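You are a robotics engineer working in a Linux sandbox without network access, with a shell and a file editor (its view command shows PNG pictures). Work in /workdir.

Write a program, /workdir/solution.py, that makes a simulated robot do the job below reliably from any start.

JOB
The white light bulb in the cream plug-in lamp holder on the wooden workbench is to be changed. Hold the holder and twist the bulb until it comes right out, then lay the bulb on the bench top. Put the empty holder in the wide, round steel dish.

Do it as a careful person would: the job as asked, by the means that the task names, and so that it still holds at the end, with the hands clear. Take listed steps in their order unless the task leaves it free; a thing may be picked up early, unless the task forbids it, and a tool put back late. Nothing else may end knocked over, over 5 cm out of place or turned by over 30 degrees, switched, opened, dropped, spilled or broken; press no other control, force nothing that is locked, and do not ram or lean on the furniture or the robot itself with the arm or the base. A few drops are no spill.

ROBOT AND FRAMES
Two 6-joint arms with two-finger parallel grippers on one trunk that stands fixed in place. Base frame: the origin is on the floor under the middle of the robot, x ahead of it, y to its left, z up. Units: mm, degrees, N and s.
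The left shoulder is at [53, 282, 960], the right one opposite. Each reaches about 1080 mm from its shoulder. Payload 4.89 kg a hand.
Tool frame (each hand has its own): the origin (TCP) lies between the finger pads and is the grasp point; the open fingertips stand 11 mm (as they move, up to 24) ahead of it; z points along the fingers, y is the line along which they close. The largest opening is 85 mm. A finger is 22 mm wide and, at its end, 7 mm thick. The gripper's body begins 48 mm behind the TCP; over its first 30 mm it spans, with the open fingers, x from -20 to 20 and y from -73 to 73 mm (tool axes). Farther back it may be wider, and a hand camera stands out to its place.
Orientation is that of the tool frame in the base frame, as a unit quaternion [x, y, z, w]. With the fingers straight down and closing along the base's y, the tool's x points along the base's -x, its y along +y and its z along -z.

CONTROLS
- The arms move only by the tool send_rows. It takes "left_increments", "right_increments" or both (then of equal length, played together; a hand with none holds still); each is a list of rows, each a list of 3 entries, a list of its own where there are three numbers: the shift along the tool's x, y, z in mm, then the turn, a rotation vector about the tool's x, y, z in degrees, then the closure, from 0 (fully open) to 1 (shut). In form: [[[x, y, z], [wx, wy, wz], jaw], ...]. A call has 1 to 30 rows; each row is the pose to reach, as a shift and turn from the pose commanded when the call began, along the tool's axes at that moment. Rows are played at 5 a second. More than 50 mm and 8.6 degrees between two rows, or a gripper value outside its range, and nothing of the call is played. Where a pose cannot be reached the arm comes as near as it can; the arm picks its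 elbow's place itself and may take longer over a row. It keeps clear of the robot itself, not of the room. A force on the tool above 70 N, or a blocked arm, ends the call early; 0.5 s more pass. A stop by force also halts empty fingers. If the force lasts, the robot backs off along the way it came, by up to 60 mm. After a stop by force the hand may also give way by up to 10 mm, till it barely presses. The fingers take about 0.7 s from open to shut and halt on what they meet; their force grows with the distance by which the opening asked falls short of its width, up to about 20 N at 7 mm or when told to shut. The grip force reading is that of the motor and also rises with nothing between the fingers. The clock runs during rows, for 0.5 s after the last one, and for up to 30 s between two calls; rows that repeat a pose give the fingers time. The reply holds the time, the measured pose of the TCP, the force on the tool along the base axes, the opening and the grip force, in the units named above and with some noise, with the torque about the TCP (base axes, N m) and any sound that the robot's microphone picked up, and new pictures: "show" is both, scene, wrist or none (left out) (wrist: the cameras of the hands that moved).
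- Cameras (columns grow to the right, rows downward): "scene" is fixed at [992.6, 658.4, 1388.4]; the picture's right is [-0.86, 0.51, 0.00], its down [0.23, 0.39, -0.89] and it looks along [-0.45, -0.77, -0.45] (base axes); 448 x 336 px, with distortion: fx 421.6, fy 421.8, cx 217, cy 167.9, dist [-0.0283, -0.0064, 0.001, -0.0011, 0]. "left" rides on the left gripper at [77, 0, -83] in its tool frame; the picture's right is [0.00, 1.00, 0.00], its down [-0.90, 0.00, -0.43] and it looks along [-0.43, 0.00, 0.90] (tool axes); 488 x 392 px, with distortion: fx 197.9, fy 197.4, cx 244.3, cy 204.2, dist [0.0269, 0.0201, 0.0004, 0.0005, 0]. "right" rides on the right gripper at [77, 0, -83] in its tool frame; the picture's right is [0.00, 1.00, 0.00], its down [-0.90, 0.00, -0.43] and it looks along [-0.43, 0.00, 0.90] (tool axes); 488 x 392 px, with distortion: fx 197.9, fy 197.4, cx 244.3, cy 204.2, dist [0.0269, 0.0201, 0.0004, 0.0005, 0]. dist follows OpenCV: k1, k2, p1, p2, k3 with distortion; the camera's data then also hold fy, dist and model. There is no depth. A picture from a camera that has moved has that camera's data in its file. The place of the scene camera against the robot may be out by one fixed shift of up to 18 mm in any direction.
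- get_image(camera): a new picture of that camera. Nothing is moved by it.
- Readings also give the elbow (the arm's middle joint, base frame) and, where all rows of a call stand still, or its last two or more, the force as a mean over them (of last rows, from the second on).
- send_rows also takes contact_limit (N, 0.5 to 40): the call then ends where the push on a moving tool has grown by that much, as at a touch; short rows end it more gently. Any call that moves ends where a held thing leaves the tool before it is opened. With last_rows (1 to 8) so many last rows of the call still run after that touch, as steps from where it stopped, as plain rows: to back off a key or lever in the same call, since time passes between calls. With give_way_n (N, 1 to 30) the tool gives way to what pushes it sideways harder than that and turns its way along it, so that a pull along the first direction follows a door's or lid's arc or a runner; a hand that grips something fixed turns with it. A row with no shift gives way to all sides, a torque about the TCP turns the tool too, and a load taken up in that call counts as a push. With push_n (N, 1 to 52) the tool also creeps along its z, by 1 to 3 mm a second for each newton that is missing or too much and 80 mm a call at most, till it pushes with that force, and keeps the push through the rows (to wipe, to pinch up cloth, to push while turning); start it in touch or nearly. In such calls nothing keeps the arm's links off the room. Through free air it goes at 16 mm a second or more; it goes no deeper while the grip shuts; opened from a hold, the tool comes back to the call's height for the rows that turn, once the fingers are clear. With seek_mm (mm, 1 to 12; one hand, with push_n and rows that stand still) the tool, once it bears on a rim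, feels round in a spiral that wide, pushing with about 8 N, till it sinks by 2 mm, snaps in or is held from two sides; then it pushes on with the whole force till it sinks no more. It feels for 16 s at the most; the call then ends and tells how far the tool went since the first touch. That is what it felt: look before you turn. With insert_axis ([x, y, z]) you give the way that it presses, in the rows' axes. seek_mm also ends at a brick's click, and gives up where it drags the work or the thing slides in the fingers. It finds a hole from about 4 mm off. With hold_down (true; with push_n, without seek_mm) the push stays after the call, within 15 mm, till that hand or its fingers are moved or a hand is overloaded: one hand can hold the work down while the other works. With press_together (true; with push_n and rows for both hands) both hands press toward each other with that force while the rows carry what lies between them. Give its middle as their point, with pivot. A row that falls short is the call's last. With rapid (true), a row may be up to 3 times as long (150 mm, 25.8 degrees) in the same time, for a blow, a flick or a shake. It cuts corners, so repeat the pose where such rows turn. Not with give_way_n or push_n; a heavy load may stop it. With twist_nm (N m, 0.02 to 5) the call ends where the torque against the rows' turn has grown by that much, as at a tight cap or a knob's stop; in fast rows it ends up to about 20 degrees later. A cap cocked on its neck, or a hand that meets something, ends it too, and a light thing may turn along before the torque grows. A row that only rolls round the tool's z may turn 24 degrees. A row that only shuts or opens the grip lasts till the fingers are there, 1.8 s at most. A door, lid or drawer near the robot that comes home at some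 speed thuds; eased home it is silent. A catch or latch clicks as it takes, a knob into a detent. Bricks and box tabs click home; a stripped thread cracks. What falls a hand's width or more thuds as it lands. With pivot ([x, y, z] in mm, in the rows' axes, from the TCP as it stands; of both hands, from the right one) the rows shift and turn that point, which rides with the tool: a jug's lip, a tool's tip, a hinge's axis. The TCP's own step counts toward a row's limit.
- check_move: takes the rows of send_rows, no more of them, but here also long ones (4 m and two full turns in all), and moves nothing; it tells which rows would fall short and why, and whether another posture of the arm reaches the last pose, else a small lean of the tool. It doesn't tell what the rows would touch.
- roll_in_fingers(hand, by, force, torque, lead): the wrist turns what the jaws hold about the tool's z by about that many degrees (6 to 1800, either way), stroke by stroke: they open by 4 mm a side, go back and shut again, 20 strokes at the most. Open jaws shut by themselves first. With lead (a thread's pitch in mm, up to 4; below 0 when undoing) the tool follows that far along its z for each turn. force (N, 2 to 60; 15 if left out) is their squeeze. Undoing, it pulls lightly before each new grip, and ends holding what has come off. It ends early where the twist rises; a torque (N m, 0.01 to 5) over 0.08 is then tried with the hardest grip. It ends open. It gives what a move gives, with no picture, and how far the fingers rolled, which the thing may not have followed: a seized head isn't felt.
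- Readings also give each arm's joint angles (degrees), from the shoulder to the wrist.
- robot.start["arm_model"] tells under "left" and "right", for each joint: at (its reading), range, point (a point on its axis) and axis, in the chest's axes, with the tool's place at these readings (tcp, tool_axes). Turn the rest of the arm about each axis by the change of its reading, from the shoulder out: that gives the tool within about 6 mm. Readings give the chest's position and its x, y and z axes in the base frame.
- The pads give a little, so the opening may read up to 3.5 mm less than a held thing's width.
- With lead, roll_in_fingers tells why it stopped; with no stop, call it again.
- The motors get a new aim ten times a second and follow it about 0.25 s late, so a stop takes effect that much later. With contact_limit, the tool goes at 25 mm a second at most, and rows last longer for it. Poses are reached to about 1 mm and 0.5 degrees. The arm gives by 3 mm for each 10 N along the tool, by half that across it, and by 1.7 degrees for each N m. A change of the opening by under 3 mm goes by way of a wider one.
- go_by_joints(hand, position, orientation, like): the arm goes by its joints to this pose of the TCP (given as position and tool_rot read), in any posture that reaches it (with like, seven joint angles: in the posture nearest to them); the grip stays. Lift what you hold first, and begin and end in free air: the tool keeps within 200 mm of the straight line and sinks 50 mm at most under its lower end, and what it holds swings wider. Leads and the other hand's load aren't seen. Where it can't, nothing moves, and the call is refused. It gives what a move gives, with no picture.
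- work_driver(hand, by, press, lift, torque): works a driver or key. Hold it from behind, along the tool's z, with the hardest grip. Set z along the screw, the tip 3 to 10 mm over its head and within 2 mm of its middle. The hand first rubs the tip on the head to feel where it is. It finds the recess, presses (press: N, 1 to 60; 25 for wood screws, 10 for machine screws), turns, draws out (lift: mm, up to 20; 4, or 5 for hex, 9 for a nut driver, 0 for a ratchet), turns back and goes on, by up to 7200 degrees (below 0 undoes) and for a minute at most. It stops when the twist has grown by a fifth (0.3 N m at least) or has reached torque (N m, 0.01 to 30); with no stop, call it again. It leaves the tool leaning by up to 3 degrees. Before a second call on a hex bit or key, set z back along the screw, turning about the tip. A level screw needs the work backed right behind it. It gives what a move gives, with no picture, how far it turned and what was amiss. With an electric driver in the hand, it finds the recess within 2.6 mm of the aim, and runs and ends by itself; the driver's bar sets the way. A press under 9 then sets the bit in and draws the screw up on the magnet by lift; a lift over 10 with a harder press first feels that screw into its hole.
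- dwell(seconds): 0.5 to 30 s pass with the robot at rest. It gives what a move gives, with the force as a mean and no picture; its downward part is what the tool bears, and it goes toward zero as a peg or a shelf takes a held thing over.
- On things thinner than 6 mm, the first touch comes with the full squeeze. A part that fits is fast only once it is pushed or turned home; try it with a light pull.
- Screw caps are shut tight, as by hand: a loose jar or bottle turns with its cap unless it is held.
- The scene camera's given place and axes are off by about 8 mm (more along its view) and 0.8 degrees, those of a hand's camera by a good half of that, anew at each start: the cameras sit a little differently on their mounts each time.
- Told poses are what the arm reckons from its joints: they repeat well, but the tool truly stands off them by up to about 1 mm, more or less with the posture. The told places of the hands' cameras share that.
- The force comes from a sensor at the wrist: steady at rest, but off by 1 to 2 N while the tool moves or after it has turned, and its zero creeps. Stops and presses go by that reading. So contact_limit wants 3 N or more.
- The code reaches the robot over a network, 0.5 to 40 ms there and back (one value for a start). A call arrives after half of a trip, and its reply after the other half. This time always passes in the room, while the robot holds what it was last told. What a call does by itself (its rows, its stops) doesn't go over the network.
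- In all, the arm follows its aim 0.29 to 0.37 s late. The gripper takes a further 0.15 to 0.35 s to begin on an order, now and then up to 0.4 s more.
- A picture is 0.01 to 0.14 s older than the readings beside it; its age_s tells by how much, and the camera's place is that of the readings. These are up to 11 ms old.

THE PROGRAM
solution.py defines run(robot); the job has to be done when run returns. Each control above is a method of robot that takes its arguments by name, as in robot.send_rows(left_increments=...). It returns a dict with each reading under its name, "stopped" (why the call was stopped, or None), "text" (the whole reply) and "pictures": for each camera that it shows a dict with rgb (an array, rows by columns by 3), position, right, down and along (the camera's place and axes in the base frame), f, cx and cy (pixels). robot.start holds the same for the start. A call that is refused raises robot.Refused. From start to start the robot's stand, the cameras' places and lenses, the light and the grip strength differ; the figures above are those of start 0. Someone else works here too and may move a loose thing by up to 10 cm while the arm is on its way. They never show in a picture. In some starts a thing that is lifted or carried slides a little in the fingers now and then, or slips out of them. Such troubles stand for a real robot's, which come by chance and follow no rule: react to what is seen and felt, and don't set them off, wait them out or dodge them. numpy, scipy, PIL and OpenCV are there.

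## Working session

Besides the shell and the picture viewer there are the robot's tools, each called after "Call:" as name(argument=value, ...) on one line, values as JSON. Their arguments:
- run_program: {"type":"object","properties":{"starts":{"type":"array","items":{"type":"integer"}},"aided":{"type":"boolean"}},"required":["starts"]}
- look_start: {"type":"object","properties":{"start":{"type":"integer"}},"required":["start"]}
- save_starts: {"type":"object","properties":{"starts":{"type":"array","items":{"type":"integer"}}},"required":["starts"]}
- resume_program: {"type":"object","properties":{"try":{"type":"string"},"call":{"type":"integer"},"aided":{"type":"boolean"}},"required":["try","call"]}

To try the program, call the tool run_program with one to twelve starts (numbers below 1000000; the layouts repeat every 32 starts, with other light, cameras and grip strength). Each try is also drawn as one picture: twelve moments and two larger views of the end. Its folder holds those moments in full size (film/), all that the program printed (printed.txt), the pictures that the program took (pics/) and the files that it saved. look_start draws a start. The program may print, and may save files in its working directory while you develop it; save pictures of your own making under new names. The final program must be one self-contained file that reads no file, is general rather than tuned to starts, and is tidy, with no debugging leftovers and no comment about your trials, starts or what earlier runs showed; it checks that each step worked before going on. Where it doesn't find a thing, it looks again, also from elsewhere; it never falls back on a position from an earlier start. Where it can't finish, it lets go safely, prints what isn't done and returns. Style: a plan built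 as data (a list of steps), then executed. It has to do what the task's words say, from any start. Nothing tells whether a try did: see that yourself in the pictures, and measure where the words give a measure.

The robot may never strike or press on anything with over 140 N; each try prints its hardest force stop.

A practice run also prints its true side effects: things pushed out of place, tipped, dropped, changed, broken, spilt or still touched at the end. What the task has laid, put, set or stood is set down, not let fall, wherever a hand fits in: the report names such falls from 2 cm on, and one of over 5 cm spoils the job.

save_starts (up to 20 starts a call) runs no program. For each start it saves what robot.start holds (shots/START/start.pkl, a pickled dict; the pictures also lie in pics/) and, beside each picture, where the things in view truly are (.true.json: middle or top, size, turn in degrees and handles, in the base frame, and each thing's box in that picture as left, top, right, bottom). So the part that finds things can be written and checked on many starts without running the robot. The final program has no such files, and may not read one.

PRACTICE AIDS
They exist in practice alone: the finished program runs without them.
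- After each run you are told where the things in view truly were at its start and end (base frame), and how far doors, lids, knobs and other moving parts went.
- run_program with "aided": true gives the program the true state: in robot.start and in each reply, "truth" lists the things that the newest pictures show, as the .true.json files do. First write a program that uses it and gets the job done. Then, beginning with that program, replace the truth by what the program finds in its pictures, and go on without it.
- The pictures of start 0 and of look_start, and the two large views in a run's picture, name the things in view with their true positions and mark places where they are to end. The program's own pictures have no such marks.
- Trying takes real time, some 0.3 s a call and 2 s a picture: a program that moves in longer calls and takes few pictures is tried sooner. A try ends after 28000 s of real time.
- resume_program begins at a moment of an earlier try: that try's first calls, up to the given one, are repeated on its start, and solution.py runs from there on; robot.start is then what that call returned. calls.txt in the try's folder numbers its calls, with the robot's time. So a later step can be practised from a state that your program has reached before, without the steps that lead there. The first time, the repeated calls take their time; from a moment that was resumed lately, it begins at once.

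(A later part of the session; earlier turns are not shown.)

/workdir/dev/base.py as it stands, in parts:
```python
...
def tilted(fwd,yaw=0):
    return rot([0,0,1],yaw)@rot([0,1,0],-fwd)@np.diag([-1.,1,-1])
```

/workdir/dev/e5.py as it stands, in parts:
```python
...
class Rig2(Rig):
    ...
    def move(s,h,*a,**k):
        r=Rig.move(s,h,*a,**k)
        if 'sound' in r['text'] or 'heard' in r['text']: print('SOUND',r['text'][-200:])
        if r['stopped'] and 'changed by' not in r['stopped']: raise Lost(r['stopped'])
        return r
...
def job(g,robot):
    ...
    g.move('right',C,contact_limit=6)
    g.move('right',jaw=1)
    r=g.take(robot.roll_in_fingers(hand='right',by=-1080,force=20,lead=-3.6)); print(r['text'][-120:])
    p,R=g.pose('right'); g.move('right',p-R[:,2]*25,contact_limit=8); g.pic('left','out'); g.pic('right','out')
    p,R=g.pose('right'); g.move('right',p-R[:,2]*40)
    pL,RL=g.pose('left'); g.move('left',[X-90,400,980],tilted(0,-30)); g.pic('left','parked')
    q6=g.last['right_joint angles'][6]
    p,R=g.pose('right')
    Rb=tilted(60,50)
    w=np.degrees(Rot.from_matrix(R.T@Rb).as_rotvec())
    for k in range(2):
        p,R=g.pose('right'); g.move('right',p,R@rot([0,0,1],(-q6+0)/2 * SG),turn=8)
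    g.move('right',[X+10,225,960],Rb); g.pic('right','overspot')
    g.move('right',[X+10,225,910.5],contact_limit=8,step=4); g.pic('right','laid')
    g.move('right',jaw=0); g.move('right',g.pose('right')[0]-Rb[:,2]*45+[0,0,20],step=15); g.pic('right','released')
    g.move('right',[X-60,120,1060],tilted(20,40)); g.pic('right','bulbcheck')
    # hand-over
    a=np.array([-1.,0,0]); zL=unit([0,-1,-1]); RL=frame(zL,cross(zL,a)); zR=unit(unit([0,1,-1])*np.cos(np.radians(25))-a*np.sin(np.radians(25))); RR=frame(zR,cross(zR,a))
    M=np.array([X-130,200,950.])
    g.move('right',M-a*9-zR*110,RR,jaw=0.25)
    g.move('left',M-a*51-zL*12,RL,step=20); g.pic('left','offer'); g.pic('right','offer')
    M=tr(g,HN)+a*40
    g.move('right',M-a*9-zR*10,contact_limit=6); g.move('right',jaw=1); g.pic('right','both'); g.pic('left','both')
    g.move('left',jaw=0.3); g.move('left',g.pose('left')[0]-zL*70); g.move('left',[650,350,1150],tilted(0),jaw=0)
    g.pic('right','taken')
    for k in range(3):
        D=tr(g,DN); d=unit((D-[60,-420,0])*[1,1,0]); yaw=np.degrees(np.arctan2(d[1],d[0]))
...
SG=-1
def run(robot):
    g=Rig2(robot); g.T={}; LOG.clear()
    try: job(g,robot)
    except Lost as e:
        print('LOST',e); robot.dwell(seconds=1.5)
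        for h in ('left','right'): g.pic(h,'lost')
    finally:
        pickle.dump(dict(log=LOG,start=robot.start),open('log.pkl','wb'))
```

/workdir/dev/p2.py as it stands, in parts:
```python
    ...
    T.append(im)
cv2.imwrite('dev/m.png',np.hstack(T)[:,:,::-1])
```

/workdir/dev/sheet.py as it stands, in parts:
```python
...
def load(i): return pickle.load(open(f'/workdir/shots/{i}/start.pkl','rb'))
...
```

Call:
run_program(starts=[2], aided=true)

```text
start 2: the program ran to its end; ended at 125 s after 62 calls; force stops 0; side effects: none; picture: runs/008_start2/film.png
truly, at the start (base frame, mm): plug-in lamp holder middle [923.0, 133.0, 901.0], turned 56.0 degrees; steel parts dish middle [880.0, -200.0, 901.0], turned 0.0 degrees; order card middle [793.0, -350.0, 880.0], turned -96.0 degrees
truly, at the end (base frame, mm): plug-in lamp holder middle [885.0, -202.0, 912.0], turned 105.0 degrees; steel parts dish middle [880.0, -200.0, 901.0], turned 0.0 degrees; order card middle [793.0, -350.0, 880.0], turned -96.0 degrees; light bulb middle [911.0, 197.0, 928.0], turned 33.0 degrees; bare pine moulding middle [963.0, 350.0, 888.0], turned 90.0 degrees; order card middle [818.0, -510.0, 880.0], turned -86.0 degrees; ink pad middle [948.0, -380.0, 888.0], turned 0.0 degrees; pencil middle [773.0, 30.0, 884.0], turned -82.0 degrees
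truly, parts that move: vice jaw slides from 0 (shut) to 80 (open) mm: -0 at the start, -0 to -0 on the way, -0 at the end; parcel scale tare button slides from 0 (shut) to 2 (open) mm: -0 at the start, -0 to -0 on the way, -0 at the end
92), ('s dish', [880.0, -200.0, 901.0], 0), ('t bulb', [911.0, 197.0, 928.0], 156)]
right -> [798.8 193.6 956.4] err [0.4 0.1 0.3] 0.0 None w 64.4 F [-0.2, 0.2, 0.0] q [25.9, 54.9, 0.0, 59.9, 160.8, 66.8, 46.2]
right -> [799.2 193.7 956.7] err [-0.2 -0.8 -0.4] 0.3 None w 40.9 F [0.1, -1.3, -0.3] q [25.9, 54.8, 0.0, 60.0, 160.6, 66.9, 46.1]
PIC both right [('holder', [834.0, 200.0, 950.0], 92), ('s dish', [880.0, -200.0, 901.0], 0), ('t bulb', [911.0, 197.0, 928.0], 156)]
PIC both left [('holder', [834.0, 200.0, 950.0], 92), ('s dish', [880.0, -200.0, 901.0], 0), ('t bulb', [911.0, 197.0, 928.0], 156)]
left -> [844.6 208.7 958.6] err [ 0.   0.  -0.1] 0.0 None w 60.0 F [-0.3, -0.5, -0.3] q [-6.8, 45.2, 0.0, 62.1, 100.2, 45.6, -9.9]
left -> [ 844.6  258.2 1008. ] err [-0.8 -0.4 -0.7] 0.2 None w 60.0 F [0.0, -0.1, -0.5] q [-10.5, 42.9, 0.0, 58.1, 90.7, 46.1, -14.7]
left -> [ 650.  350. 1150.] err [-0.3  0.  -0.5] 0.4 None w 85.3 F [-0.3, -0.4, -0.6] q [-6.4, 11.7, 0.0, 76.2, 88.0, 89.8, -6.2]
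PIC taken right [('holder', [834.0, 201.0, 950.0], 91), ('s dish', [880.0, -200.0, 901.0], 0), ('t bulb', [911.0, 197.0, 928.0], 156)]
right -> [ 848.1 -208.6  985. ] err [ 0.4 -0.1  0.2] 0.3 None w 40.9 F [0.1, -0.6, -1.6] q [4.2, 35.4, 0.0, 76.0, 135.8, 85.4, -9.7]
PIC overdish right [('holder', [882.0, -199.0, 976.0], 90), ('s dish', [880.0, -200.0, 901.0], 0), ('t bulb', [911.0, 197.0, 928.0], 156)]
right -> [ 848.1 -208.6  940. ] err [-0.3 -0.1 -0.6] 0.1 None w 40.9 F [0.3, -1.2, -1.1] q [4.2, 37.9, 0.0, 79.1, 141.4, 85.4, -9.7]
PIC overdish2 right [('holder', [881.0, -199.0, 930.0], 90), ('s dish', [880.0, -200.0, 901.0], 0), ('t bulb', [911.0, 197.0, 928.0], 156)]
right -> [ 848.1 -208.6  900. ] err [ 0.1 -0.  23.8] 0.1 stopped in row 6 (right hand): the force on the tool changed by as much as was asked; the commanded pose now lies on the row's line, as far along as the tool got w 40.9 F [0.0, 0.2, 1.3] q [4.2, 38.9, 0.0, 79.8, 143.2, 85.4, -9.7]
right -> [ 848.2 -208.6  923.8] err [0. 0. 0.] 0.1 None w 55.7 F [-0.3, 0.0, -0.1] q [4.2, 38.9, 0.0, 79.8, 143.2, 85.4, -9.7]
right -> [ 848.1 -208.6 1020. ] err [-0.5  0.1 -0.5] 0.0 None w 55.7 F [0.3, -0.2, -0.9] q [4.2, 33.7, 0.0, 73.5, 131.6, 85.4, -9.6]
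PIC dishcheck right [('holder', [885.0, -202.0, 912.0], 84), ('s dish', [880.0, -200.0, 901.0], 0), ('t bulb', [911.0, 197.0, 928.0], 156)]
right -> [ 700. -260. 1200.] err [-0.1  0.6  0.7] 0.4 None w 85.3 F [0.4, -0.2, -0.9] q [2.5, 19.2, 0.0, 60.4, 84.7, 90.3, 2.2]
```

```bash
cd /workdir && ls runs/008_start2; sed -n '18,52p' runs/008_start2/printed.txt | cut -c1-210; cat > dev/lm.py <<'E'
import sys,pickle,cv2,numpy as np
# lm.py run cols scale tag...
L=pickle.load(open(sys.argv[1]+'/log.pkl','rb'))['log']; cols=int(sys.argv[2]); sc=float(sys.argv[3]); tags=sys.argv[4:]
T=[]
for i,e in enumerate(L):
    if tags and e['tag'] not in tags and str(i) not in tags: continue
    im=cv2.resize(e['pic']['rgb'][:,:,::-1].copy(),(int(488*sc),int(392*sc)),interpolation=cv2.INTER_CUBIC)
    cv2.putText(im,f"{i} {e['tag']} {e['cam']}",(5,18),0,0.55,(0,255,255),1); T.append(im)
while len(T)%cols: T.append(T[0]*0)
cv2.imwrite('dev/m.png',np.vstack([np.hstack(T[k:k+cols]) for k in range(0,len(T),cols)]))
E
python3 dev/lm.py runs/008_start2 4 0.9 out overspot laid released bulbcheck offer both overdish overdish2 dishcheck parked taken
```

```text
calls.txt
film
film.png
log.pkl
pics
printed.txt
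solution.py
right -> [ 793.6   48.7 1030. ] err [0.9 0.5 0.9] 0.3 None w 85.3 F [0.0, 0.2, -0.2] q [10.9, 44.0, 0.0, 77.4, 168.7, 39.3, 144.6]
PIC aim right [('holder', [854.0, 214.0, 945.0], 64), ('s dish', [880.0, -200.0, 901.0], 0), ('t bulb', [831.0, 151.0, 978.0], 64)]
right -> [ 812.5  100.2 1004.6] err [ 0.3 -0.8 -0.1] 0.1 None w 85.3 F [-0.2, 0.3, -0.5] q [14.5, 51.1, 0.0, 68.8, 169.9, 42.0, 148.2]
PIC aim2 right [('holder', [854.0, 214.0, 945.0], 64), ('s dish', [880.0, -200.0, 901.0], 0), ('t bulb', [831.0, 151.0, 978.0], 64)]
right -> [824.8 133.9 986.9] err [-0.4  0.2 -0. ] 0.2 None w 85.3 F [-0.3, 0.0, -0.4] q [16.9, 56.2, 0.0, 61.9, 169.7, 43.8, 150.4]
right -> [824.4 134.1 986.9] err [ 0.  -0.4  0.2] 0.2 None w 59.2 F [-0.1, -0.2, 0.2] q [16.8, 56.1, 0.0, 62.0, 169.8, 43.8, 150.4]
0.0, 1.0, 0.0], [0.0, 0.0, 1.0]]
fingers rolled: -660.0
strokes: 4
stopped: it has come off its thread and is still held
right -> [ 813.1  101.7 1001.3] err [-0.5 -0.2  0.5] 0.1 None w 59.2 F [-0.4, -0.9, -0.3] q [14.7, 51.3, 0.0, 68.8, 170.3, 42.4, -151.4]
PIC out left [('holder', [853.0, 213.0, 946.0], 65), ('s dish', [880.0, -200.0, 901.0], 0), ('t bulb', [819.0, 118.0, 993.0], 64)]
PIC out right [('holder', [853.0, 213.0, 946.0], 65), ('s dish', [880.0, -200.0, 901.0], 0), ('t bulb', [819.0, 118.0, 993.0], 64)]
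right -> [ 800.1   67.7 1019. ] err [ 0.2 -0.7 -0.1] 0.1 None w 59.2 F [-0.5, -0.2, -0.8] q [12.3, 46.5, 0.0, 74.9, 169.7, 40.6, -153.8]
left -> [833. 400. 980.] err [0.  0.4 0.4] 0.2 None w 32.5 F [-0.7, -0.9, -0.8] q [-8.5, 40.3, 0.0, 58.8, 99.0, 90.0, -38.8]
PIC parked left [('holder', [824.0, 406.0, 969.0], 93), ('s dish', [880.0, -200.0, 901.0], 0), ('t bulb', [807.0, 84.0, 1010.0], 64)]
right -> [ 800.3   67.4 1019. ] err [ 0.   1.5 -0.3] 54.5 None w 59.2 F [0.3, -1.0, -0.3] q [12.4, 46.8, 0.0, 74.9, 171.4, 40.6, -175.1]
right -> [ 800.3   68.9 1018.7] err [-0.4  1.3  0.1] 76.1 None w 59.2 F [-0.3, -1.2, -0.3] q [12.6, 46.9, 0.0, 75.0, 172.3, 41.0, -175.4]
right -> [933. 225. 960.] err [-2.7 -1.6 -0.1] 0.2 None w 58.9 F [-1.1, 0.0, 0.6] q [24.5, 85.6, 0.0, 3.8, 146.9, 68.0, -13.4]
PIC overspot right [('holder', [824.0, 406.0, 969.0], 93), ('s dish', [880.0, -200.0, 901.0], 0), ('t bulb', [938.0, 232.0, 950.0], 60)]
right -> [933.  225.  910.5] err [-2.7 -1.6 49.5] 0.0 None w 58.9 F [0.1, 0.1, -0.3] q [24.5, 85.6, 0.0, 3.8, 146.9, 68.0, -13.4]
PIC laid right [('holder', [824.0, 406.0, 969.0], 93), ('s dish', [880.0, -200.0, 901.0], 0), ('t bulb', [938.0, 232.0, 950.0], 60)]
right -> [930.3 223.4 960. ] err [0. 0. 0.] 0.1 None w 85.3 F [-0.2, -0.1, 0.0] q [24.5, 85.6, 0.0, 3.8, 146.9, 68.0, -13.4]
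right -> [ 905.2  193.5 1002.5] err [ 0.2 -0.3  0. ] 0.1 None w 85.3 F [0.0, 0.1, -0.9] q [23.3, 68.0, 0.0, 33.9, 159.1, 67.1, -14.1]
PIC released right [('holder', [824.0, 406.0, 968.0], 93), ('s dish', [880.0, -200.0, 901.0], 0), ('t bulb', [911.0, 197.0, 928.0], 156)]
right -> [ 863.  120. 1060.] err [ 5.7 10.1 -8.9] 6.1 None w 85.3 F [1.1, -0.6, -1.2] q [24.4, 69.8, 0.0, 2.3, 97.0, 82.3, -14.9]
PIC bulbcheck right [('holder', [824.0, 406.0, 968.0], 93), ('s dish', [880.0, -200.0, 901.0], 0), ('t bulb', [911.0, 197.0, 928.0], 156)]
right -> [ 755.5  129.5 1020.5] err [-0.9 -0.4  0.2] 0.2 None w 64.4 F [0.5, -0.6, -0.1] q [22.7, 40.8, 0.0, 76.0, 161.9, 64.5, 43.8]
left -> [844.  208.5 958.5] err [ 0.5 -0.3 -0.2] 0.2 None w 32.5 F [0.2, -0.1, -0.6] q [-6.9, 45.2, 0.0, 62.3, 100.4, 45.4, -9.8]
PIC offer left [('holder', [834.0, 200.0, 950.0], 92), ('s dish', [880.0, -200.0, 901.0], 0), ('t bulb', [911.0, 197.0, 928.0], 156)]
PIC offer right [('holder', [834.0, 200.0, 950.0], 92), ('s dish', [880.0, -200.0, 901.0], 0), ('t bulb', [911.0, 197.0, 928.0], 156)]
right -> [798.8 193.6 956.4] err [0.4 0.1 0.3] 0.0 None w 64.4 F [-0.2, 0.2, 0.0] q [25.9, 54.9, 0.0, 59.9, 160.8, 66.8, 46.2]
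right -> [799.2 193.7 956.7] err [-0.2 -0.8 -0.4] 0.3 None w 40.9 F [0.1, -1.3, -0.3] q [25.9, 54.8, 0.0, 60.0, 160.6, 66.9, 46.1]
PIC both right [('holder', [834.0, 200.0, 950.0], 92), ('s dish', [880.0, -200.0, 901.0], 0), ('t bulb', [911.0, 197.0, 928.0], 156)]
PIC both left [('holder', [834.0, 200.0, 950.0], 92), ('s dish', [880.0, -200.0, 901.0], 0), ('t bulb', [911.0, 197.0, 928.0], 156)]
```

View /workdir/dev/m.png

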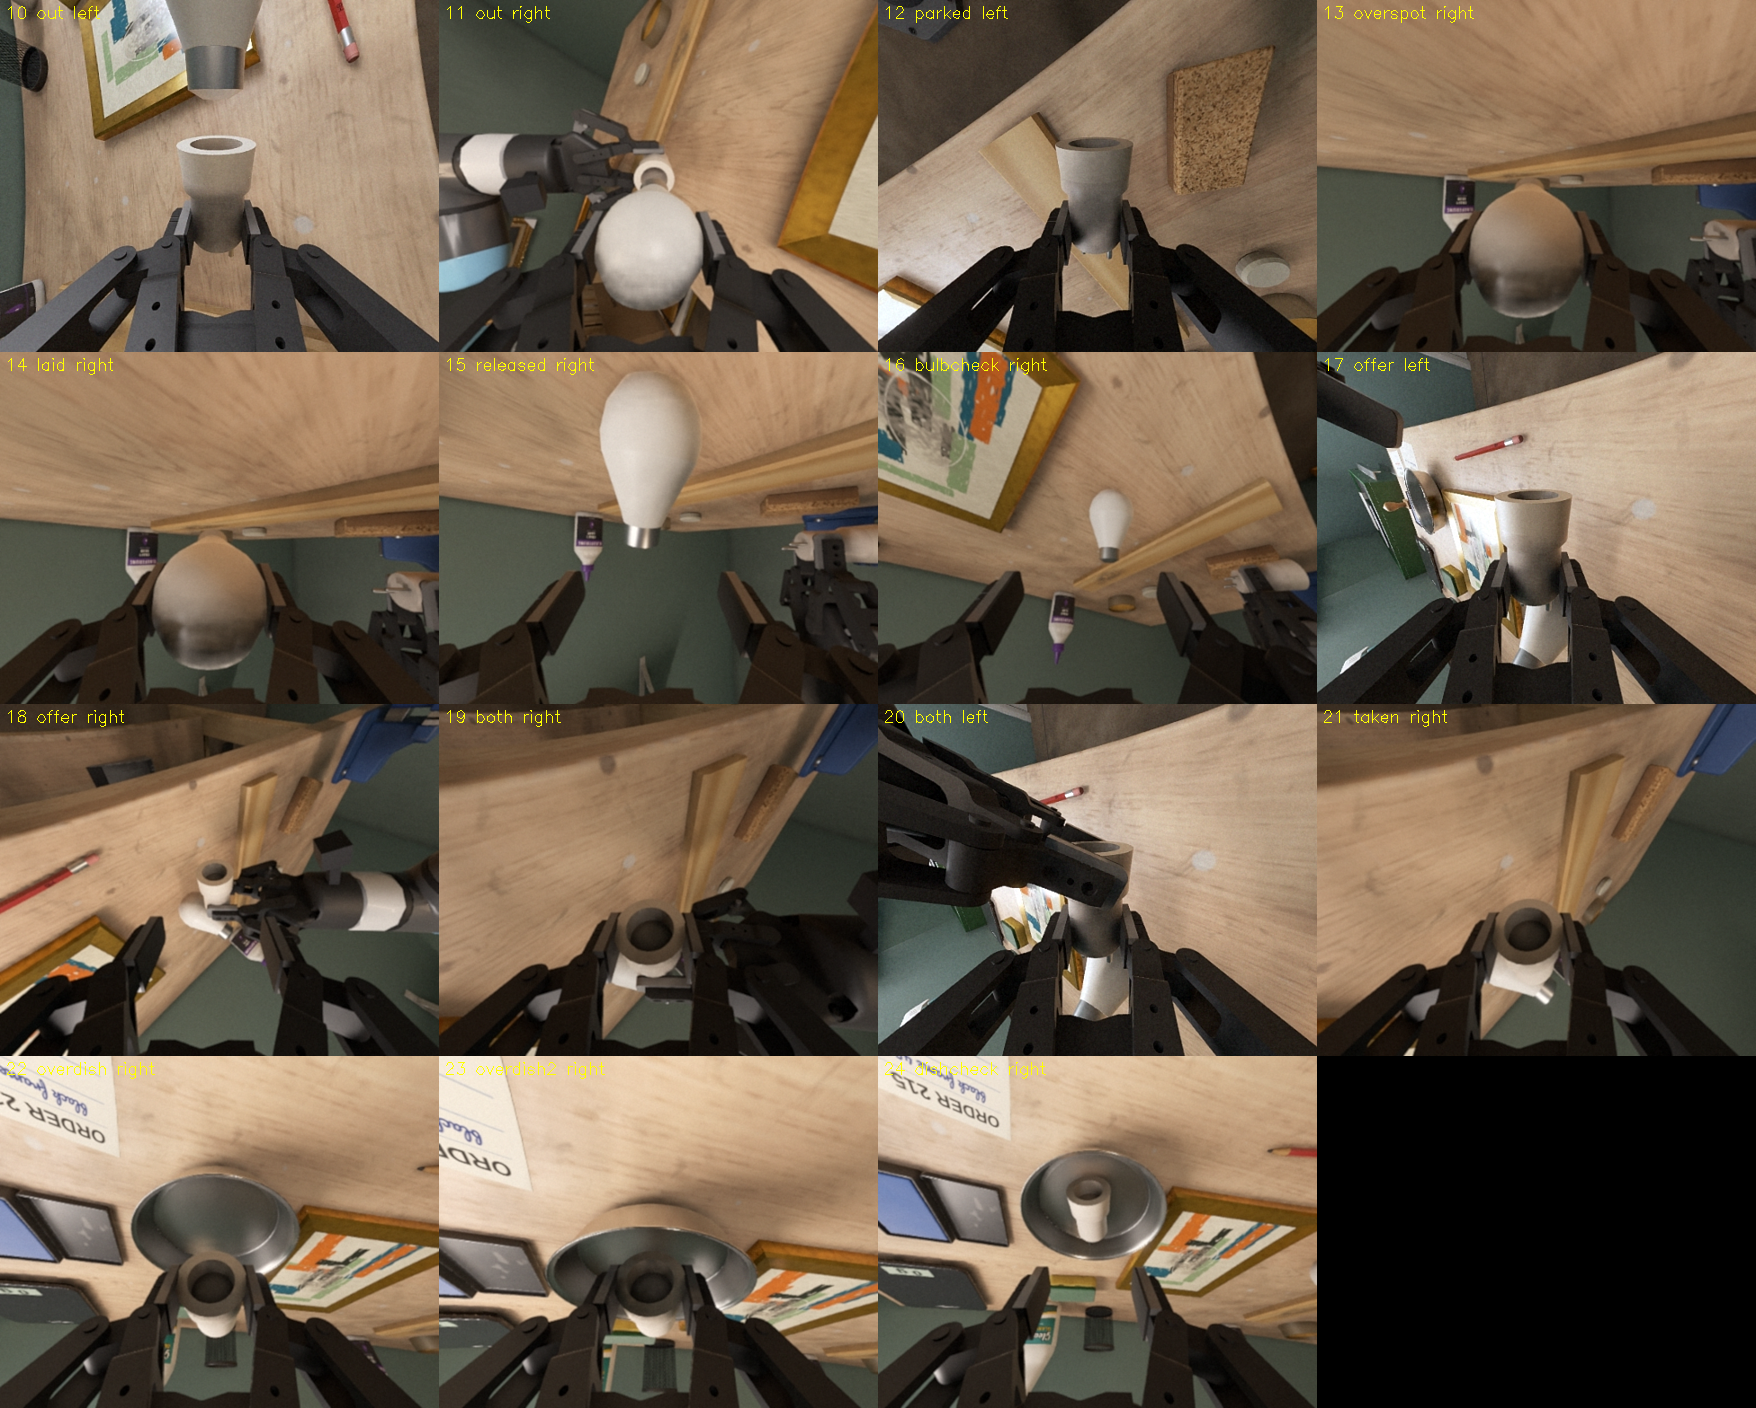

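```bash
cd /workdir && python3 - <<'E'
s=open('dev/e5.py').read()
s=s.replace('SG=-1','SG=1').replace('[X+10,225,960]','[850,215,960]').replace('[X+10,225,910.5]','[850,215,910.5]').replace("[X-60,120,1060],tilted(20,40)","[780,130,1040],tilted(25,40)").replace('M=np.array([X-130,200,950.])','M=np.array([X-170,100,965.])').replace('Rb=tilted(60,50)','Rb=tilted(60,40)')
s=s.replace("        if r['stopped'] and","        if r['stopped']: print('STOP',r['stopped'])\n        if r['stopped'] and")
s=s.replace("def run(robot):","import sys,io\ndef run(robot):\n    buf=io.StringIO(); old=sys.stdout; sys.stdout=buf\n    try: run2(robot)\n    finally:\n        sys.stdout=old; open('full.txt','w').write(buf.getvalue())\n        print('\\n'.join(l[:150] for l in buf.getvalue().split('\\n') if l[:4] in ('MOVE','DISH','LOST','SOUN')))\ndef run2(robot):")
open('dev/e5.py','w').write(s)
E
cat dev/kin.py dev/base.py dev/e5.py > solution.py
```

```text
(no output)
```

Call:
run_program(starts=[4,5,6,7,8,9,10,11], aided=true)

```text
start 4: the program ran to its end; ended at 21 s after 19 calls; force stops 0; side effects: none; picture: runs/009_start4/film.png
truly, at the start (base frame, mm): plug-in lamp holder middle [973.0, 133.0, 901.0], turned 56.0 degrees; steel parts dish middle [930.0, -200.0, 901.0], turned 0.0 degrees
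truly, at the end (base frame, mm): plug-in lamp holder middle [966.0, 155.0, 901.0], turned 16.0 degrees; steel parts dish middle [930.0, -200.0, 901.0], turned 0.0 degrees; light bulb middle [968.0, 83.0, 920.0], turned 16.0 degrees; bare pine moulding middle [1013.0, 350.0, 888.0], turned 90.0 degrees; pencil middle [823.0, 30.0, 884.0], turned -82.0 degrees; small glazed picture middle [1008.0, -10.0, 887.0], turned -86.0 degrees; sanding block middle [898.0, 510.0, 895.0], turned -20.0 degrees; order card middle [843.0, -350.0, 880.0], turned -96.0 degrees; foam wax pad middle [1118.0, 520.0, 889.0]; glue bottle middle [1318.0, 350.0, 967.0], turned -75.0 degrees; order card middle [868.0, -510.0, 880.0], turned -86.0 degrees; open wax tin middle [1238.0, 520.0, 895.0], turned 0.0 degrees
LOST stopped in row 7 (left hand): the held thing left the tool; the commanded pose is now the measured one

start 5: the program ran to its end; ended at 124 s after 62 calls; force stops 0; side effects: none; picture: runs/009_start5/film.png
truly, at the start (base frame, mm): plug-in lamp holder middle [923.0, 133.0, 901.0], turned 56.0 degrees; steel parts dish middle [880.0, -200.0, 901.0], turned 0.0 degrees; order card middle [793.0, -350.0, 880.0], turned -96.0 degrees
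truly, at the end (base frame, mm): plug-in lamp holder middle [883.0, -202.0, 912.0], turned 104.0 degrees; steel parts dish middle [880.0, -200.0, 901.0], turned 0.0 degrees; order card middle [793.0, -350.0, 880.0], turned -96.0 degrees; light bulb middle [863.0, 225.0, 905.0], turned -112.0 degrees; bare pine moulding middle [963.0, 350.0, 888.0], turned 90.0 degrees; order card middle [818.0, -510.0, 880.0], turned -86.0 degrees; ink pad middle [948.0, -380.0, 888.0], turned 0.0 degrees; pencil middle [773.0, 30.0, 884.0], turned -82.0 degrees
truly, parts that move: vice jaw slides from 0 (shut) to 80 (open) mm: -0 at the start, -0 to -0 on the way, -0 at the end; right finishing bench drawer slides from 0 (shut) to 385 (open) mm: 0 at the start, 0 to 0 on the way, 0 at the end; left finishing bench drawer slides from 0 (shut) to 385 (open) mm: 0 at the start, 0 to 0 on the way, 0 at the end; parcel scale tare button slides from 0 (shut) to 2 (open) mm: -0 at the start, -0 to -0 on the way, -0 at the end

start 6: the program ran to its end; ended at 127 s after 62 calls; force stops 0; side effects: none; picture: runs/009_start6/film.png
truly, at the start (base frame, mm): plug-in lamp holder middle [873.0, 133.0, 901.0], turned 56.0 degrees; steel parts dish middle [830.0, -200.0, 901.0], turned 0.0 degrees; pencil middle [723.0, 30.0, 884.0], turned -82.0 degrees; order card middle [743.0, -350.0, 880.0], turned -96.0 degrees; sanding block middle [798.0, 510.0, 895.0], turned -20.0 degrees; light bulb middle [874.0, 60.0, 918.0], turned 56.0 degrees; bare pine moulding middle [913.0, 350.0, 888.0], turned 90.0 degrees
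truly, at the end (base frame, mm): plug-in lamp holder middle [836.0, -199.0, 912.0], turned 105.0 degrees; steel parts dish middle [830.0, -200.0, 901.0], turned 0.0 degrees; sanding block middle [798.0, 510.0, 895.0], turned -20.0 degrees; order card middle [743.0, -350.0, 880.0], turned -96.0 degrees; light bulb middle [864.0, 230.0, 905.0], turned -79.0 degrees; bare pine moulding middle [913.0, 350.0, 888.0], turned 90.0 degrees; ink pad middle [898.0, -380.0, 888.0], turned 0.0 degrees; order card middle [768.0, -510.0, 880.0], turned -86.0 degrees; pencil middle [723.0, 30.0, 884.0], turned -82.0 degrees; rubber stamp middle [898.0, -510.0, 919.0], turned -85.0 degrees
truly, parts that move: vice jaw slides from 0 (shut) to 80 (open) mm: -0 at the start, -0 to -0 on the way, -0 at the end; vice screw bar turns from 0 (shut) to 200 (open) degrees: -0 at the start, -0 to -0 on the way, -0 at the end; right finishing bench drawer slides from 0 (shut) to 385 (open) mm: 0 at the start, 0 to 0 on the way, 0 at the end; left finishing bench drawer slides from 0 (shut) to 385 (open) mm: 0 at the start, 0 to 0 on the way, 0 at the end; parcel scale tare button slides from 0 (shut) to 2 (open) mm: -0 at the start, -0 to -0 on the way, -0 at the end

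start 7: the program ran to its end; ended at 124 s after 62 calls; force stops 0; side effects: none; picture: runs/009_start7/film.png
truly, at the start (base frame, mm): plug-in lamp holder middle [973.0, 133.0, 901.0], turned 56.0 degrees; steel parts dish middle [930.0, -200.0, 901.0], turned 0.0 degrees
truly, at the end (base frame, mm): plug-in lamp holder middle [934.0, -199.0, 912.0], turned 102.0 degrees; steel parts dish middle [930.0, -200.0, 901.0], turned 0.0 degrees; light bulb middle [863.0, 230.0, 905.0], turned -112.0 degrees; order card middle [843.0, -350.0, 880.0], turned -96.0 degrees; order card middle [868.0, -510.0, 880.0], turned -86.0 degrees; pencil middle [823.0, 30.0, 884.0], turned -82.0 degrees; bare pine moulding middle [1013.0, 350.0, 888.0], turned 90.0 degrees
truly, parts that move: vice jaw slides from 0 (shut) to 80 (open) mm: -0 at the start, -0 to -0 on the way, -0 at the end; left finishing bench drawer slides from 0 (shut) to 385 (open) mm: 0 at the start, 0 to 0 on the way, 0 at the end; vice screw bar turns from 0 (shut) to 200 (open) degrees: -0 at the start, -0 to -0 on the way, -0 at the end; right finishing bench drawer slides from 0 (shut) to 385 (open) mm: 0 at the start, 0 to 0 on the way, 0 at the end; parcel scale tare button slides from 0 (shut) to 2 (open) mm: -0 at the start, -0 to -0 on the way, -0 at the end

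start 8: the program ran to its end; ended at 126 s after 62 calls; force stops 0; side effects: none; picture: runs/009_start8/film.png
truly, at the start (base frame, mm): plug-in lamp holder middle [923.0, 133.0, 901.0], turned 56.0 degrees; steel parts dish middle [880.0, -200.0, 901.0], turned 0.0 degrees; order card middle [793.0, -350.0, 880.0], turned -96.0 degrees; pencil middle [773.0, 30.0, 884.0], turned -82.0 degrees
truly, at the end (base frame, mm): plug-in lamp holder middle [885.0, -202.0, 912.0], turned 103.0 degrees; steel parts dish middle [880.0, -200.0, 901.0], turned 0.0 degrees; light bulb middle [866.0, 226.0, 905.0], turned -111.0 degrees; order card middle [793.0, -350.0, 880.0], turned -96.0 degrees; bare pine moulding middle [963.0, 350.0, 888.0], turned 90.0 degrees; order card middle [818.0, -510.0, 880.0], turned -86.0 degrees; ink pad middle [948.0, -380.0, 888.0], turned 0.0 degrees; pencil middle [773.0, 30.0, 884.0], turned -82.0 degrees
truly, parts that move: vice jaw slides from 0 (shut) to 80 (open) mm: -0 at the start, -0 to -0 on the way, -0 at the end; right finishing bench drawer slides from 0 (shut) to 385 (open) mm: 0 at the start, 0 to 0 on the way, 0 at the end; left finishing bench drawer slides from 0 (shut) to 385 (open) mm: 0 at the start, 0 to 0 on the way, 0 at the end; parcel scale tare button slides from 0 (shut) to 2 (open) mm: -0 at the start, -0 to -0 on the way, -0 at the end

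start 9: the program ran to its end; ended at 122 s after 62 calls; force stops 0; side effects: none; picture: runs/009_start9/film.png
truly, at the start (base frame, mm): plug-in lamp holder middle [873.0, 133.0, 901.0], turned 56.0 degrees; steel parts dish middle [830.0, -200.0, 901.0], turned 0.0 degrees; pencil middle [723.0, 30.0, 884.0], turned -82.0 degrees
truly, at the end (base frame, mm): plug-in lamp holder middle [834.0, -200.0, 912.0], turned 104.0 degrees; steel parts dish middle [830.0, -200.0, 901.0], turned 0.0 degrees; order card middle [743.0, -350.0, 880.0], turned -96.0 degrees; light bulb middle [860.0, 235.0, 905.0], turned -70.0 degrees; bare pine moulding middle [913.0, 350.0, 888.0], turned 90.0 degrees; ink pad middle [898.0, -380.0, 888.0], turned 0.0 degrees; order card middle [768.0, -510.0, 880.0], turned -86.0 degrees; pencil middle [724.0, 31.0, 884.0], turned -82.0 degrees; rubber stamp middle [898.0, -510.0, 919.0], turned -85.0 degrees
truly, parts that move: vice jaw slides from 0 (shut) to 80 (open) mm: -0 at the start, -0 to -0 on the way, -0 at the end; right finishing bench drawer slides from 0 (shut) to 385 (open) mm: 0 at the start, 0 to 0 on the way, 0 at the end; left finishing bench drawer slides from 0 (shut) to 385 (open) mm: 0 at the start, 0 to 0 on the way, 0 at the end; parcel scale tare button slides from 0 (shut) to 2 (open) mm: -0 at the start, -0 to -0 on the way, -0 at the end

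start 10: the program ran to its end; ended at 20 s after 19 calls; force stops 0; side effects: none; picture: runs/009_start10/film.png
truly, at the start (base frame, mm): plug-in lamp holder middle [973.0, 133.0, 901.0], turned 56.0 degrees; steel parts dish middle [930.0, -200.0, 901.0], turned 0.0 degrees
truly, at the end (base frame, mm): plug-in lamp holder middle [985.0, 133.0, 901.0], turned 27.0 degrees; steel parts dish middle [930.0, -200.0, 901.0], turned 0.0 degrees; light bulb middle [988.0, 60.0, 918.0], turned 27.0 degrees; small glazed picture middle [1008.0, -10.0, 887.0], turned -86.0 degrees; pencil middle [823.0, 30.0, 884.0], turned -82.0 degrees; bare pine moulding middle [1013.0, 350.0, 888.0], turned 90.0 degrees; order card middle [843.0, -350.0, 880.0], turned -96.0 degrees; sponge middle [1158.0, -190.0, 896.0]; glue bottle middle [1318.0, 350.0, 967.0], turned -75.0 degrees; pen pot middle [1318.0, -90.0, 929.0], turned -90.0 degrees; order card middle [868.0, -510.0, 880.0], turned -86.0 degrees
LOST stopped in row 1 (left hand): the held thing left the tool; the commanded pose is now the measured one

start 11: the program ran to its end; ended at 125 s after 62 calls; force stops 0; side effects: none; picture: runs/009_start11/film.png
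truly, at the start (base frame, mm): plug-in lamp holder middle [923.0, 133.0, 901.0], turned 56.0 degrees; steel parts dish middle [880.0, -200.0, 901.0], turned 0.0 degrees; pencil middle [773.0, 30.0, 884.0], turned -82.0 degrees
truly, at the end (base frame, mm): plug-in lamp holder middle [885.0, -201.0, 912.0], turned 105.0 degrees; steel parts dish middle [880.0, -200.0, 901.0], turned 0.0 degrees; light bulb middle [862.0, 226.0, 905.0], turned -108.0 degrees; order card middle [793.0, -350.0, 880.0], turned -96.0 degrees; sanding block middle [848.0, 510.0, 895.0], turned -20.0 degrees; bare pine moulding middle [963.0, 350.0, 888.0], turned 90.0 degrees; order card middle [818.0, -510.0, 880.0], turned -86.0 degrees; ink pad middle [948.0, -380.0, 888.0], turned 0.0 degrees; pencil middle [773.0, 30.0, 884.0], turned -82.0 degrees
truly, parts that move: vice jaw slides from 0 (shut) to 80 (open) mm: -0 at the start, -0 to -0 on the way, -0 at the end; vice screw bar turns from 0 (shut) to 200 (open) degrees: -0 at the start, -0 to -0 on the way, -0 at the end; right finishing bench drawer slides from 0 (shut) to 385 (open) mm: 0 at the start, 0 to 0 on the way, 0 at the end; parcel scale tare button slides from 0 (shut) to 2 (open) mm: -0 at the start, -0 to -0 on the way, -0 at the end
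```

```bash
cd /workdir; for s in 4 10; do echo == $s; tail -n +7 runs/009_start$s/full.txt | cut -c1-200; done; for s in 5 9; do echo == $s; grep -A7 'PIC overspot' runs/009_start$s/full.txt | cut -c1-220; done; grep -h -B1 -A1 "strokes" runs/009_start*/full.txt | tr '\n' ' '; python3 dev/lm.py runs/009_start4 4 0.8 pregrasp2 gripped lifted lost; cp dev/m.png dev/m1.png;  python3 dev/lm.py runs/009_start10 4 0.8 pregrasp2 gripped lifted lost; python3 -c "
import cv2,numpy as np
a=cv2.imread('dev/m1.png');b=cv2.imread('dev/m.png');h=int(392*.8);cv2.imwrite('dev/m.png',np.vstack([a[:h],b[:h]]))"
```

```text
== 4
left -> [ 930.4  171.5 1020.4] err [-0.8  0.5 -1. ] 0.3 None w 59.2 F [5.1, 2.9, -5.9] q [4.5, 48.9, 0.0, 45.7, 114.7, 79.2, 99.4]
PIC pregrasp left [('holder', [973.0, 133.0, 901.0], 77), ('s dish', [930.0, -200.0, 901.0], 0), ('t bulb', [974.0, 60.0, 918.0], 77)]
left -> [954.5 155.7 951.1] err [-0.3 -0.1  0.4] 0.3 None w 59.2 F [4.5, 3.2, -5.3] q [5.5, 55.9, 0.0, 42.5, 118.5, 79.6, 100.3]
PIC pregrasp2 left [('holder', [973.0, 133.0, 901.0], 77), ('s dish', [930.0, -200.0, 901.0], 0), ('t bulb', [974.0, 60.0, 918.0], 77)]
left -> [969.  146.2 909.6] err [-0.2  0.5  1.1] 0.1 None w 59.6 F [-1.2, 0.0, 3.2] q [6.0, 60.7, 0.0, 39.3, 120.1, 79.8, 100.8]
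left -> [968.8 146.7 910.7] err [ 0.2  0.1 -0.2] 0.2 None w 32.1 F [0.5, -0.6, 2.7] q [6.0, 60.6, 0.0, 39.5, 120.4, 79.8, 100.8]
PIC gripped left [('holder', [973.0, 133.0, 901.0], 77), ('s dish', [930.0, -200.0, 901.0], 0), ('t bulb', [974.0, 60.0, 918.0], 77)]
left -> [969.  146.8 950.5] err [-0.1 -0.8 -1.8] 0.2 None w 32.1 F [0.6, 0.2, -1.3] q [6.1, 59.5, 0.0, 36.0, 115.7, 79.9, 100.9]
PIC lifted left [('holder', [973.0, 132.0, 939.0], 77), ('s dish', [930.0, -200.0, 901.0], 0), ('t bulb', [974.0, 60.0, 956.0], 77)]
left -> [903. 230. 950.] err [ 7.3 -8.   0.6] 2.4 stopped in row 7 (left hand): the held thing left the tool; the commanded pose is now the measured one w 0.0 F [-0.1, -1.0, 1.9] q [-3.9, 45.4, 0.0, 6
STOP stopped in row 7 (left hand): the held thing left the tool; the commanded pose is now the measured one
LOST stopped in row 7 (left hand): the held thing left the tool; the commanded pose is now the measured one
PIC lost left [('holder', [966.0, 155.0, 901.0], 75), ('s dish', [930.0, -200.0, 901.0], 0), ('t bulb', [968.0, 83.0, 920.0], 75)]
PIC lost right [('holder', [966.0, 155.0, 901.0], 75), ('s dish', [930.0, -200.0, 901.0], 0), ('t bulb', [968.0, 83.0, 920.0], 75)]
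== 10
left -> [ 930.4  171.5 1020.4] err [-0.1 -0.6 -0.4] 0.5 None w 59.2 F [-0.2, 2.2, 1.3] q [4.6, 49.1, 0.0, 45.0, 114.1, 79.5, 99.0]
PIC pregrasp left [('holder', [973.0, 133.0, 901.0], 77), ('s dish', [930.0, -200.0, 901.0], 0), ('t bulb', [974.0, 60.0, 918.0], 77)]
left -> [954.5 155.7 951.1] err [-0.4 -0.3  0.2] 0.0 None w 59.2 F [-0.2, 1.7, 1.1] q [5.6, 56.0, 0.0, 42.4, 118.4, 79.9, 99.8]
PIC pregrasp2 left [('holder', [973.0, 133.0, 901.0], 77), ('s dish', [930.0, -200.0, 901.0], 0), ('t bulb', [974.0, 60.0, 918.0], 77)]
left -> [969.  146.2 909.6] err [0.1 0.3 1. ] 0.0 None w 59.2 F [0.4, 0.7, 2.9] q [6.1, 60.8, 0.0, 39.1, 120.0, 80.0, 100.3]
left -> [969.1 146.5 910.6] err [ 0.  -0.4 -0.1] 0.3 None w 31.9 F [-1.2, 1.6, 1.3] q [6.1, 60.8, 0.0, 39.0, 120.0, 79.9, 100.6]
PIC gripped left [('holder', [974.0, 133.0, 901.0], 77), ('s dish', [930.0, -200.0, 901.0], 0), ('t bulb', [975.0, 60.0, 918.0], 77)]
left -> [969.1 146.1 950.5] err [-0.1 -0.1 -0.4] 0.1 None w 0.0 F [-0.1, 1.1, -1.7] q [6.0, 59.6, 0.0, 35.7, 115.4, 79.8, 100.6]
PIC lifted left [('holder', [985.0, 133.0, 901.0], 77), ('s dish', [930.0, -200.0, 901.0], 0), ('t bulb', [988.0, 60.0, 918.0], 77)]
left -> [903. 230. 950.] err [ 65.8 -83.6  -0.8] 23.3 stopped in row 1 (left hand): the held thing left the tool; the commanded pose is now the measured one w 0.0 F [-0.3, -0.6, -0.5] q [6.0, 59.5, 0.
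STOP stopped in row 1 (left hand): the held thing left the tool; the commanded pose is now the measured one
LOST stopped in row 1 (left hand): the held thing left the tool; the commanded pose is now the measured one
PIC lost left [('holder', [985.0, 133.0, 901.0], 77), ('s dish', [930.0, -200.0, 901.0], 0), ('t bulb', [988.0, 60.0, 918.0], 77)]
PIC lost right [('holder', [985.0, 133.0, 901.0], 77), ('s dish', [930.0, -200.0, 901.0], 0), ('t bulb', [988.0, 60.0, 918.0], 77)]
== 5
PIC overspot right [('holder', [823.0, 406.0, 968.0], 97), ('s dish', [880.0, -200.0, 901.0], 0), ('t bulb', [862.0, 226.0, 952.0], 68)]
right -> [850.  215.  910.5] err [-0.5 -0.5  4.8] 0.3 stopped in row 14 (right hand): the force on the tool changed by as much as was asked; the commanded pose now lies on the row's line, as far along as the tool got w 5
STOP stopped in row 14 (right hand): the force on the tool changed by as much as was asked; the commanded pose now lies on the row's line, as far along as the tool got
PIC laid right [('holder', [823.0, 406.0, 968.0], 97), ('s dish', [880.0, -200.0, 901.0], 0), ('t bulb', [864.0, 226.0, 908.0], 73)]
right -> [849.5 214.5 915.3] err [ 0.  -0.1 -0.5] 0.0 None w 85.2 F [0.4, -0.3, 0.3] q [28.8, 67.2, 0.0, 49.8, 177.0, 80.2, -5.2]
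right -> [819.6 189.3 957.3] err [ 0.4 -0.3  0.1] 0.0 None w 85.2 F [-0.3, 0.2, 0.1] q [28.2, 58.2, 0.0, 61.6, 179.8, 79.7, -5.5]
PIC released right [('holder', [823.0, 406.0, 968.0], 97), ('s dish', [880.0, -200.0, 901.0], 0), ('t bulb', [863.0, 225.0, 905.0], 74)]
right -> [ 780.  130. 1040.] err [-1.1  0.2 -0.2] 0.4 None w 85.2 F [-0.6, 1.2, 0.1] q [27.5, 46.7, 0.0, 48.5, 120.0, 84.8, -11.3]
== 9
PIC overspot right [('holder', [774.0, 406.0, 967.0], 89), ('s dish', [830.0, -200.0, 901.0], 0), ('t bulb', [864.0, 227.0, 950.0], 61)]
right -> [850.  215.  910.5] err [0.7 0.1 4.9] 0.5 None w 59.6 F [0.2, -0.1, 2.0] q [28.9, 67.4, 0.0, 49.3, 176.9, 80.4, -5.3]
PIC laid right [('holder', [774.0, 405.0, 967.0], 89), ('s dish', [830.0, -200.0, 901.0], 0), ('t bulb', [866.0, 228.0, 907.0], 71)]
right -> [850.7 215.1 915.4] err [ 0.3  0.4 -2.2] 1.1 None w 85.2 F [1.0, 2.2, 4.3] q [28.9, 67.3, 0.0, 49.0, 175.4, 80.4, -5.4]
right -> [821.1 190.4 955.7] err [-0.9 -0.9 -2.9] 0.5 None w 85.2 F [-0.2, 0.3, 0.1] q [28.3, 58.4, 0.0, 61.4, 179.4, 79.8, -5.5]
PIC released right [('holder', [774.0, 405.0, 967.0], 89), ('s dish', [830.0, -200.0, 901.0], 0), ('t bulb', [860.0, 235.0, 905.0], 74)]
right -> [ 780.  130. 1040.] err [-0.2  0.3 -0.3] 0.2 None w 85.2 F [1.8, 0.6, 0.2] q [27.5, 47.0, 0.0, 47.7, 119.2, 84.7, -11.6]
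PIC bulbcheck right [('holder', [774.0, 405.0, 967.0], 89), ('s dish', [830.0, -200.0, 901.0], 0), ('t bulb', [860.0, 235.0, 905.0], 74)]
fingers rolled: -660.0 strokes: 4 stopped: it has come off its thread and is still held -- fingers rolled: -660.0 strokes: 4 stopped: it has come off its thread and is still held -- fingers rolled: -660.0 strokes: 4 stopped: it has come off its thread and is still held -- fingers rolled: -660.0 strokes: 4 stopped: it has come off its thread and is still held -- fingers rolled: -660.0 strokes: 4 stopped: it has come off its thread and is still held -- fingers rolled: -660.0 strokes: 4 stopped: it has come off its thread and is still held 
```

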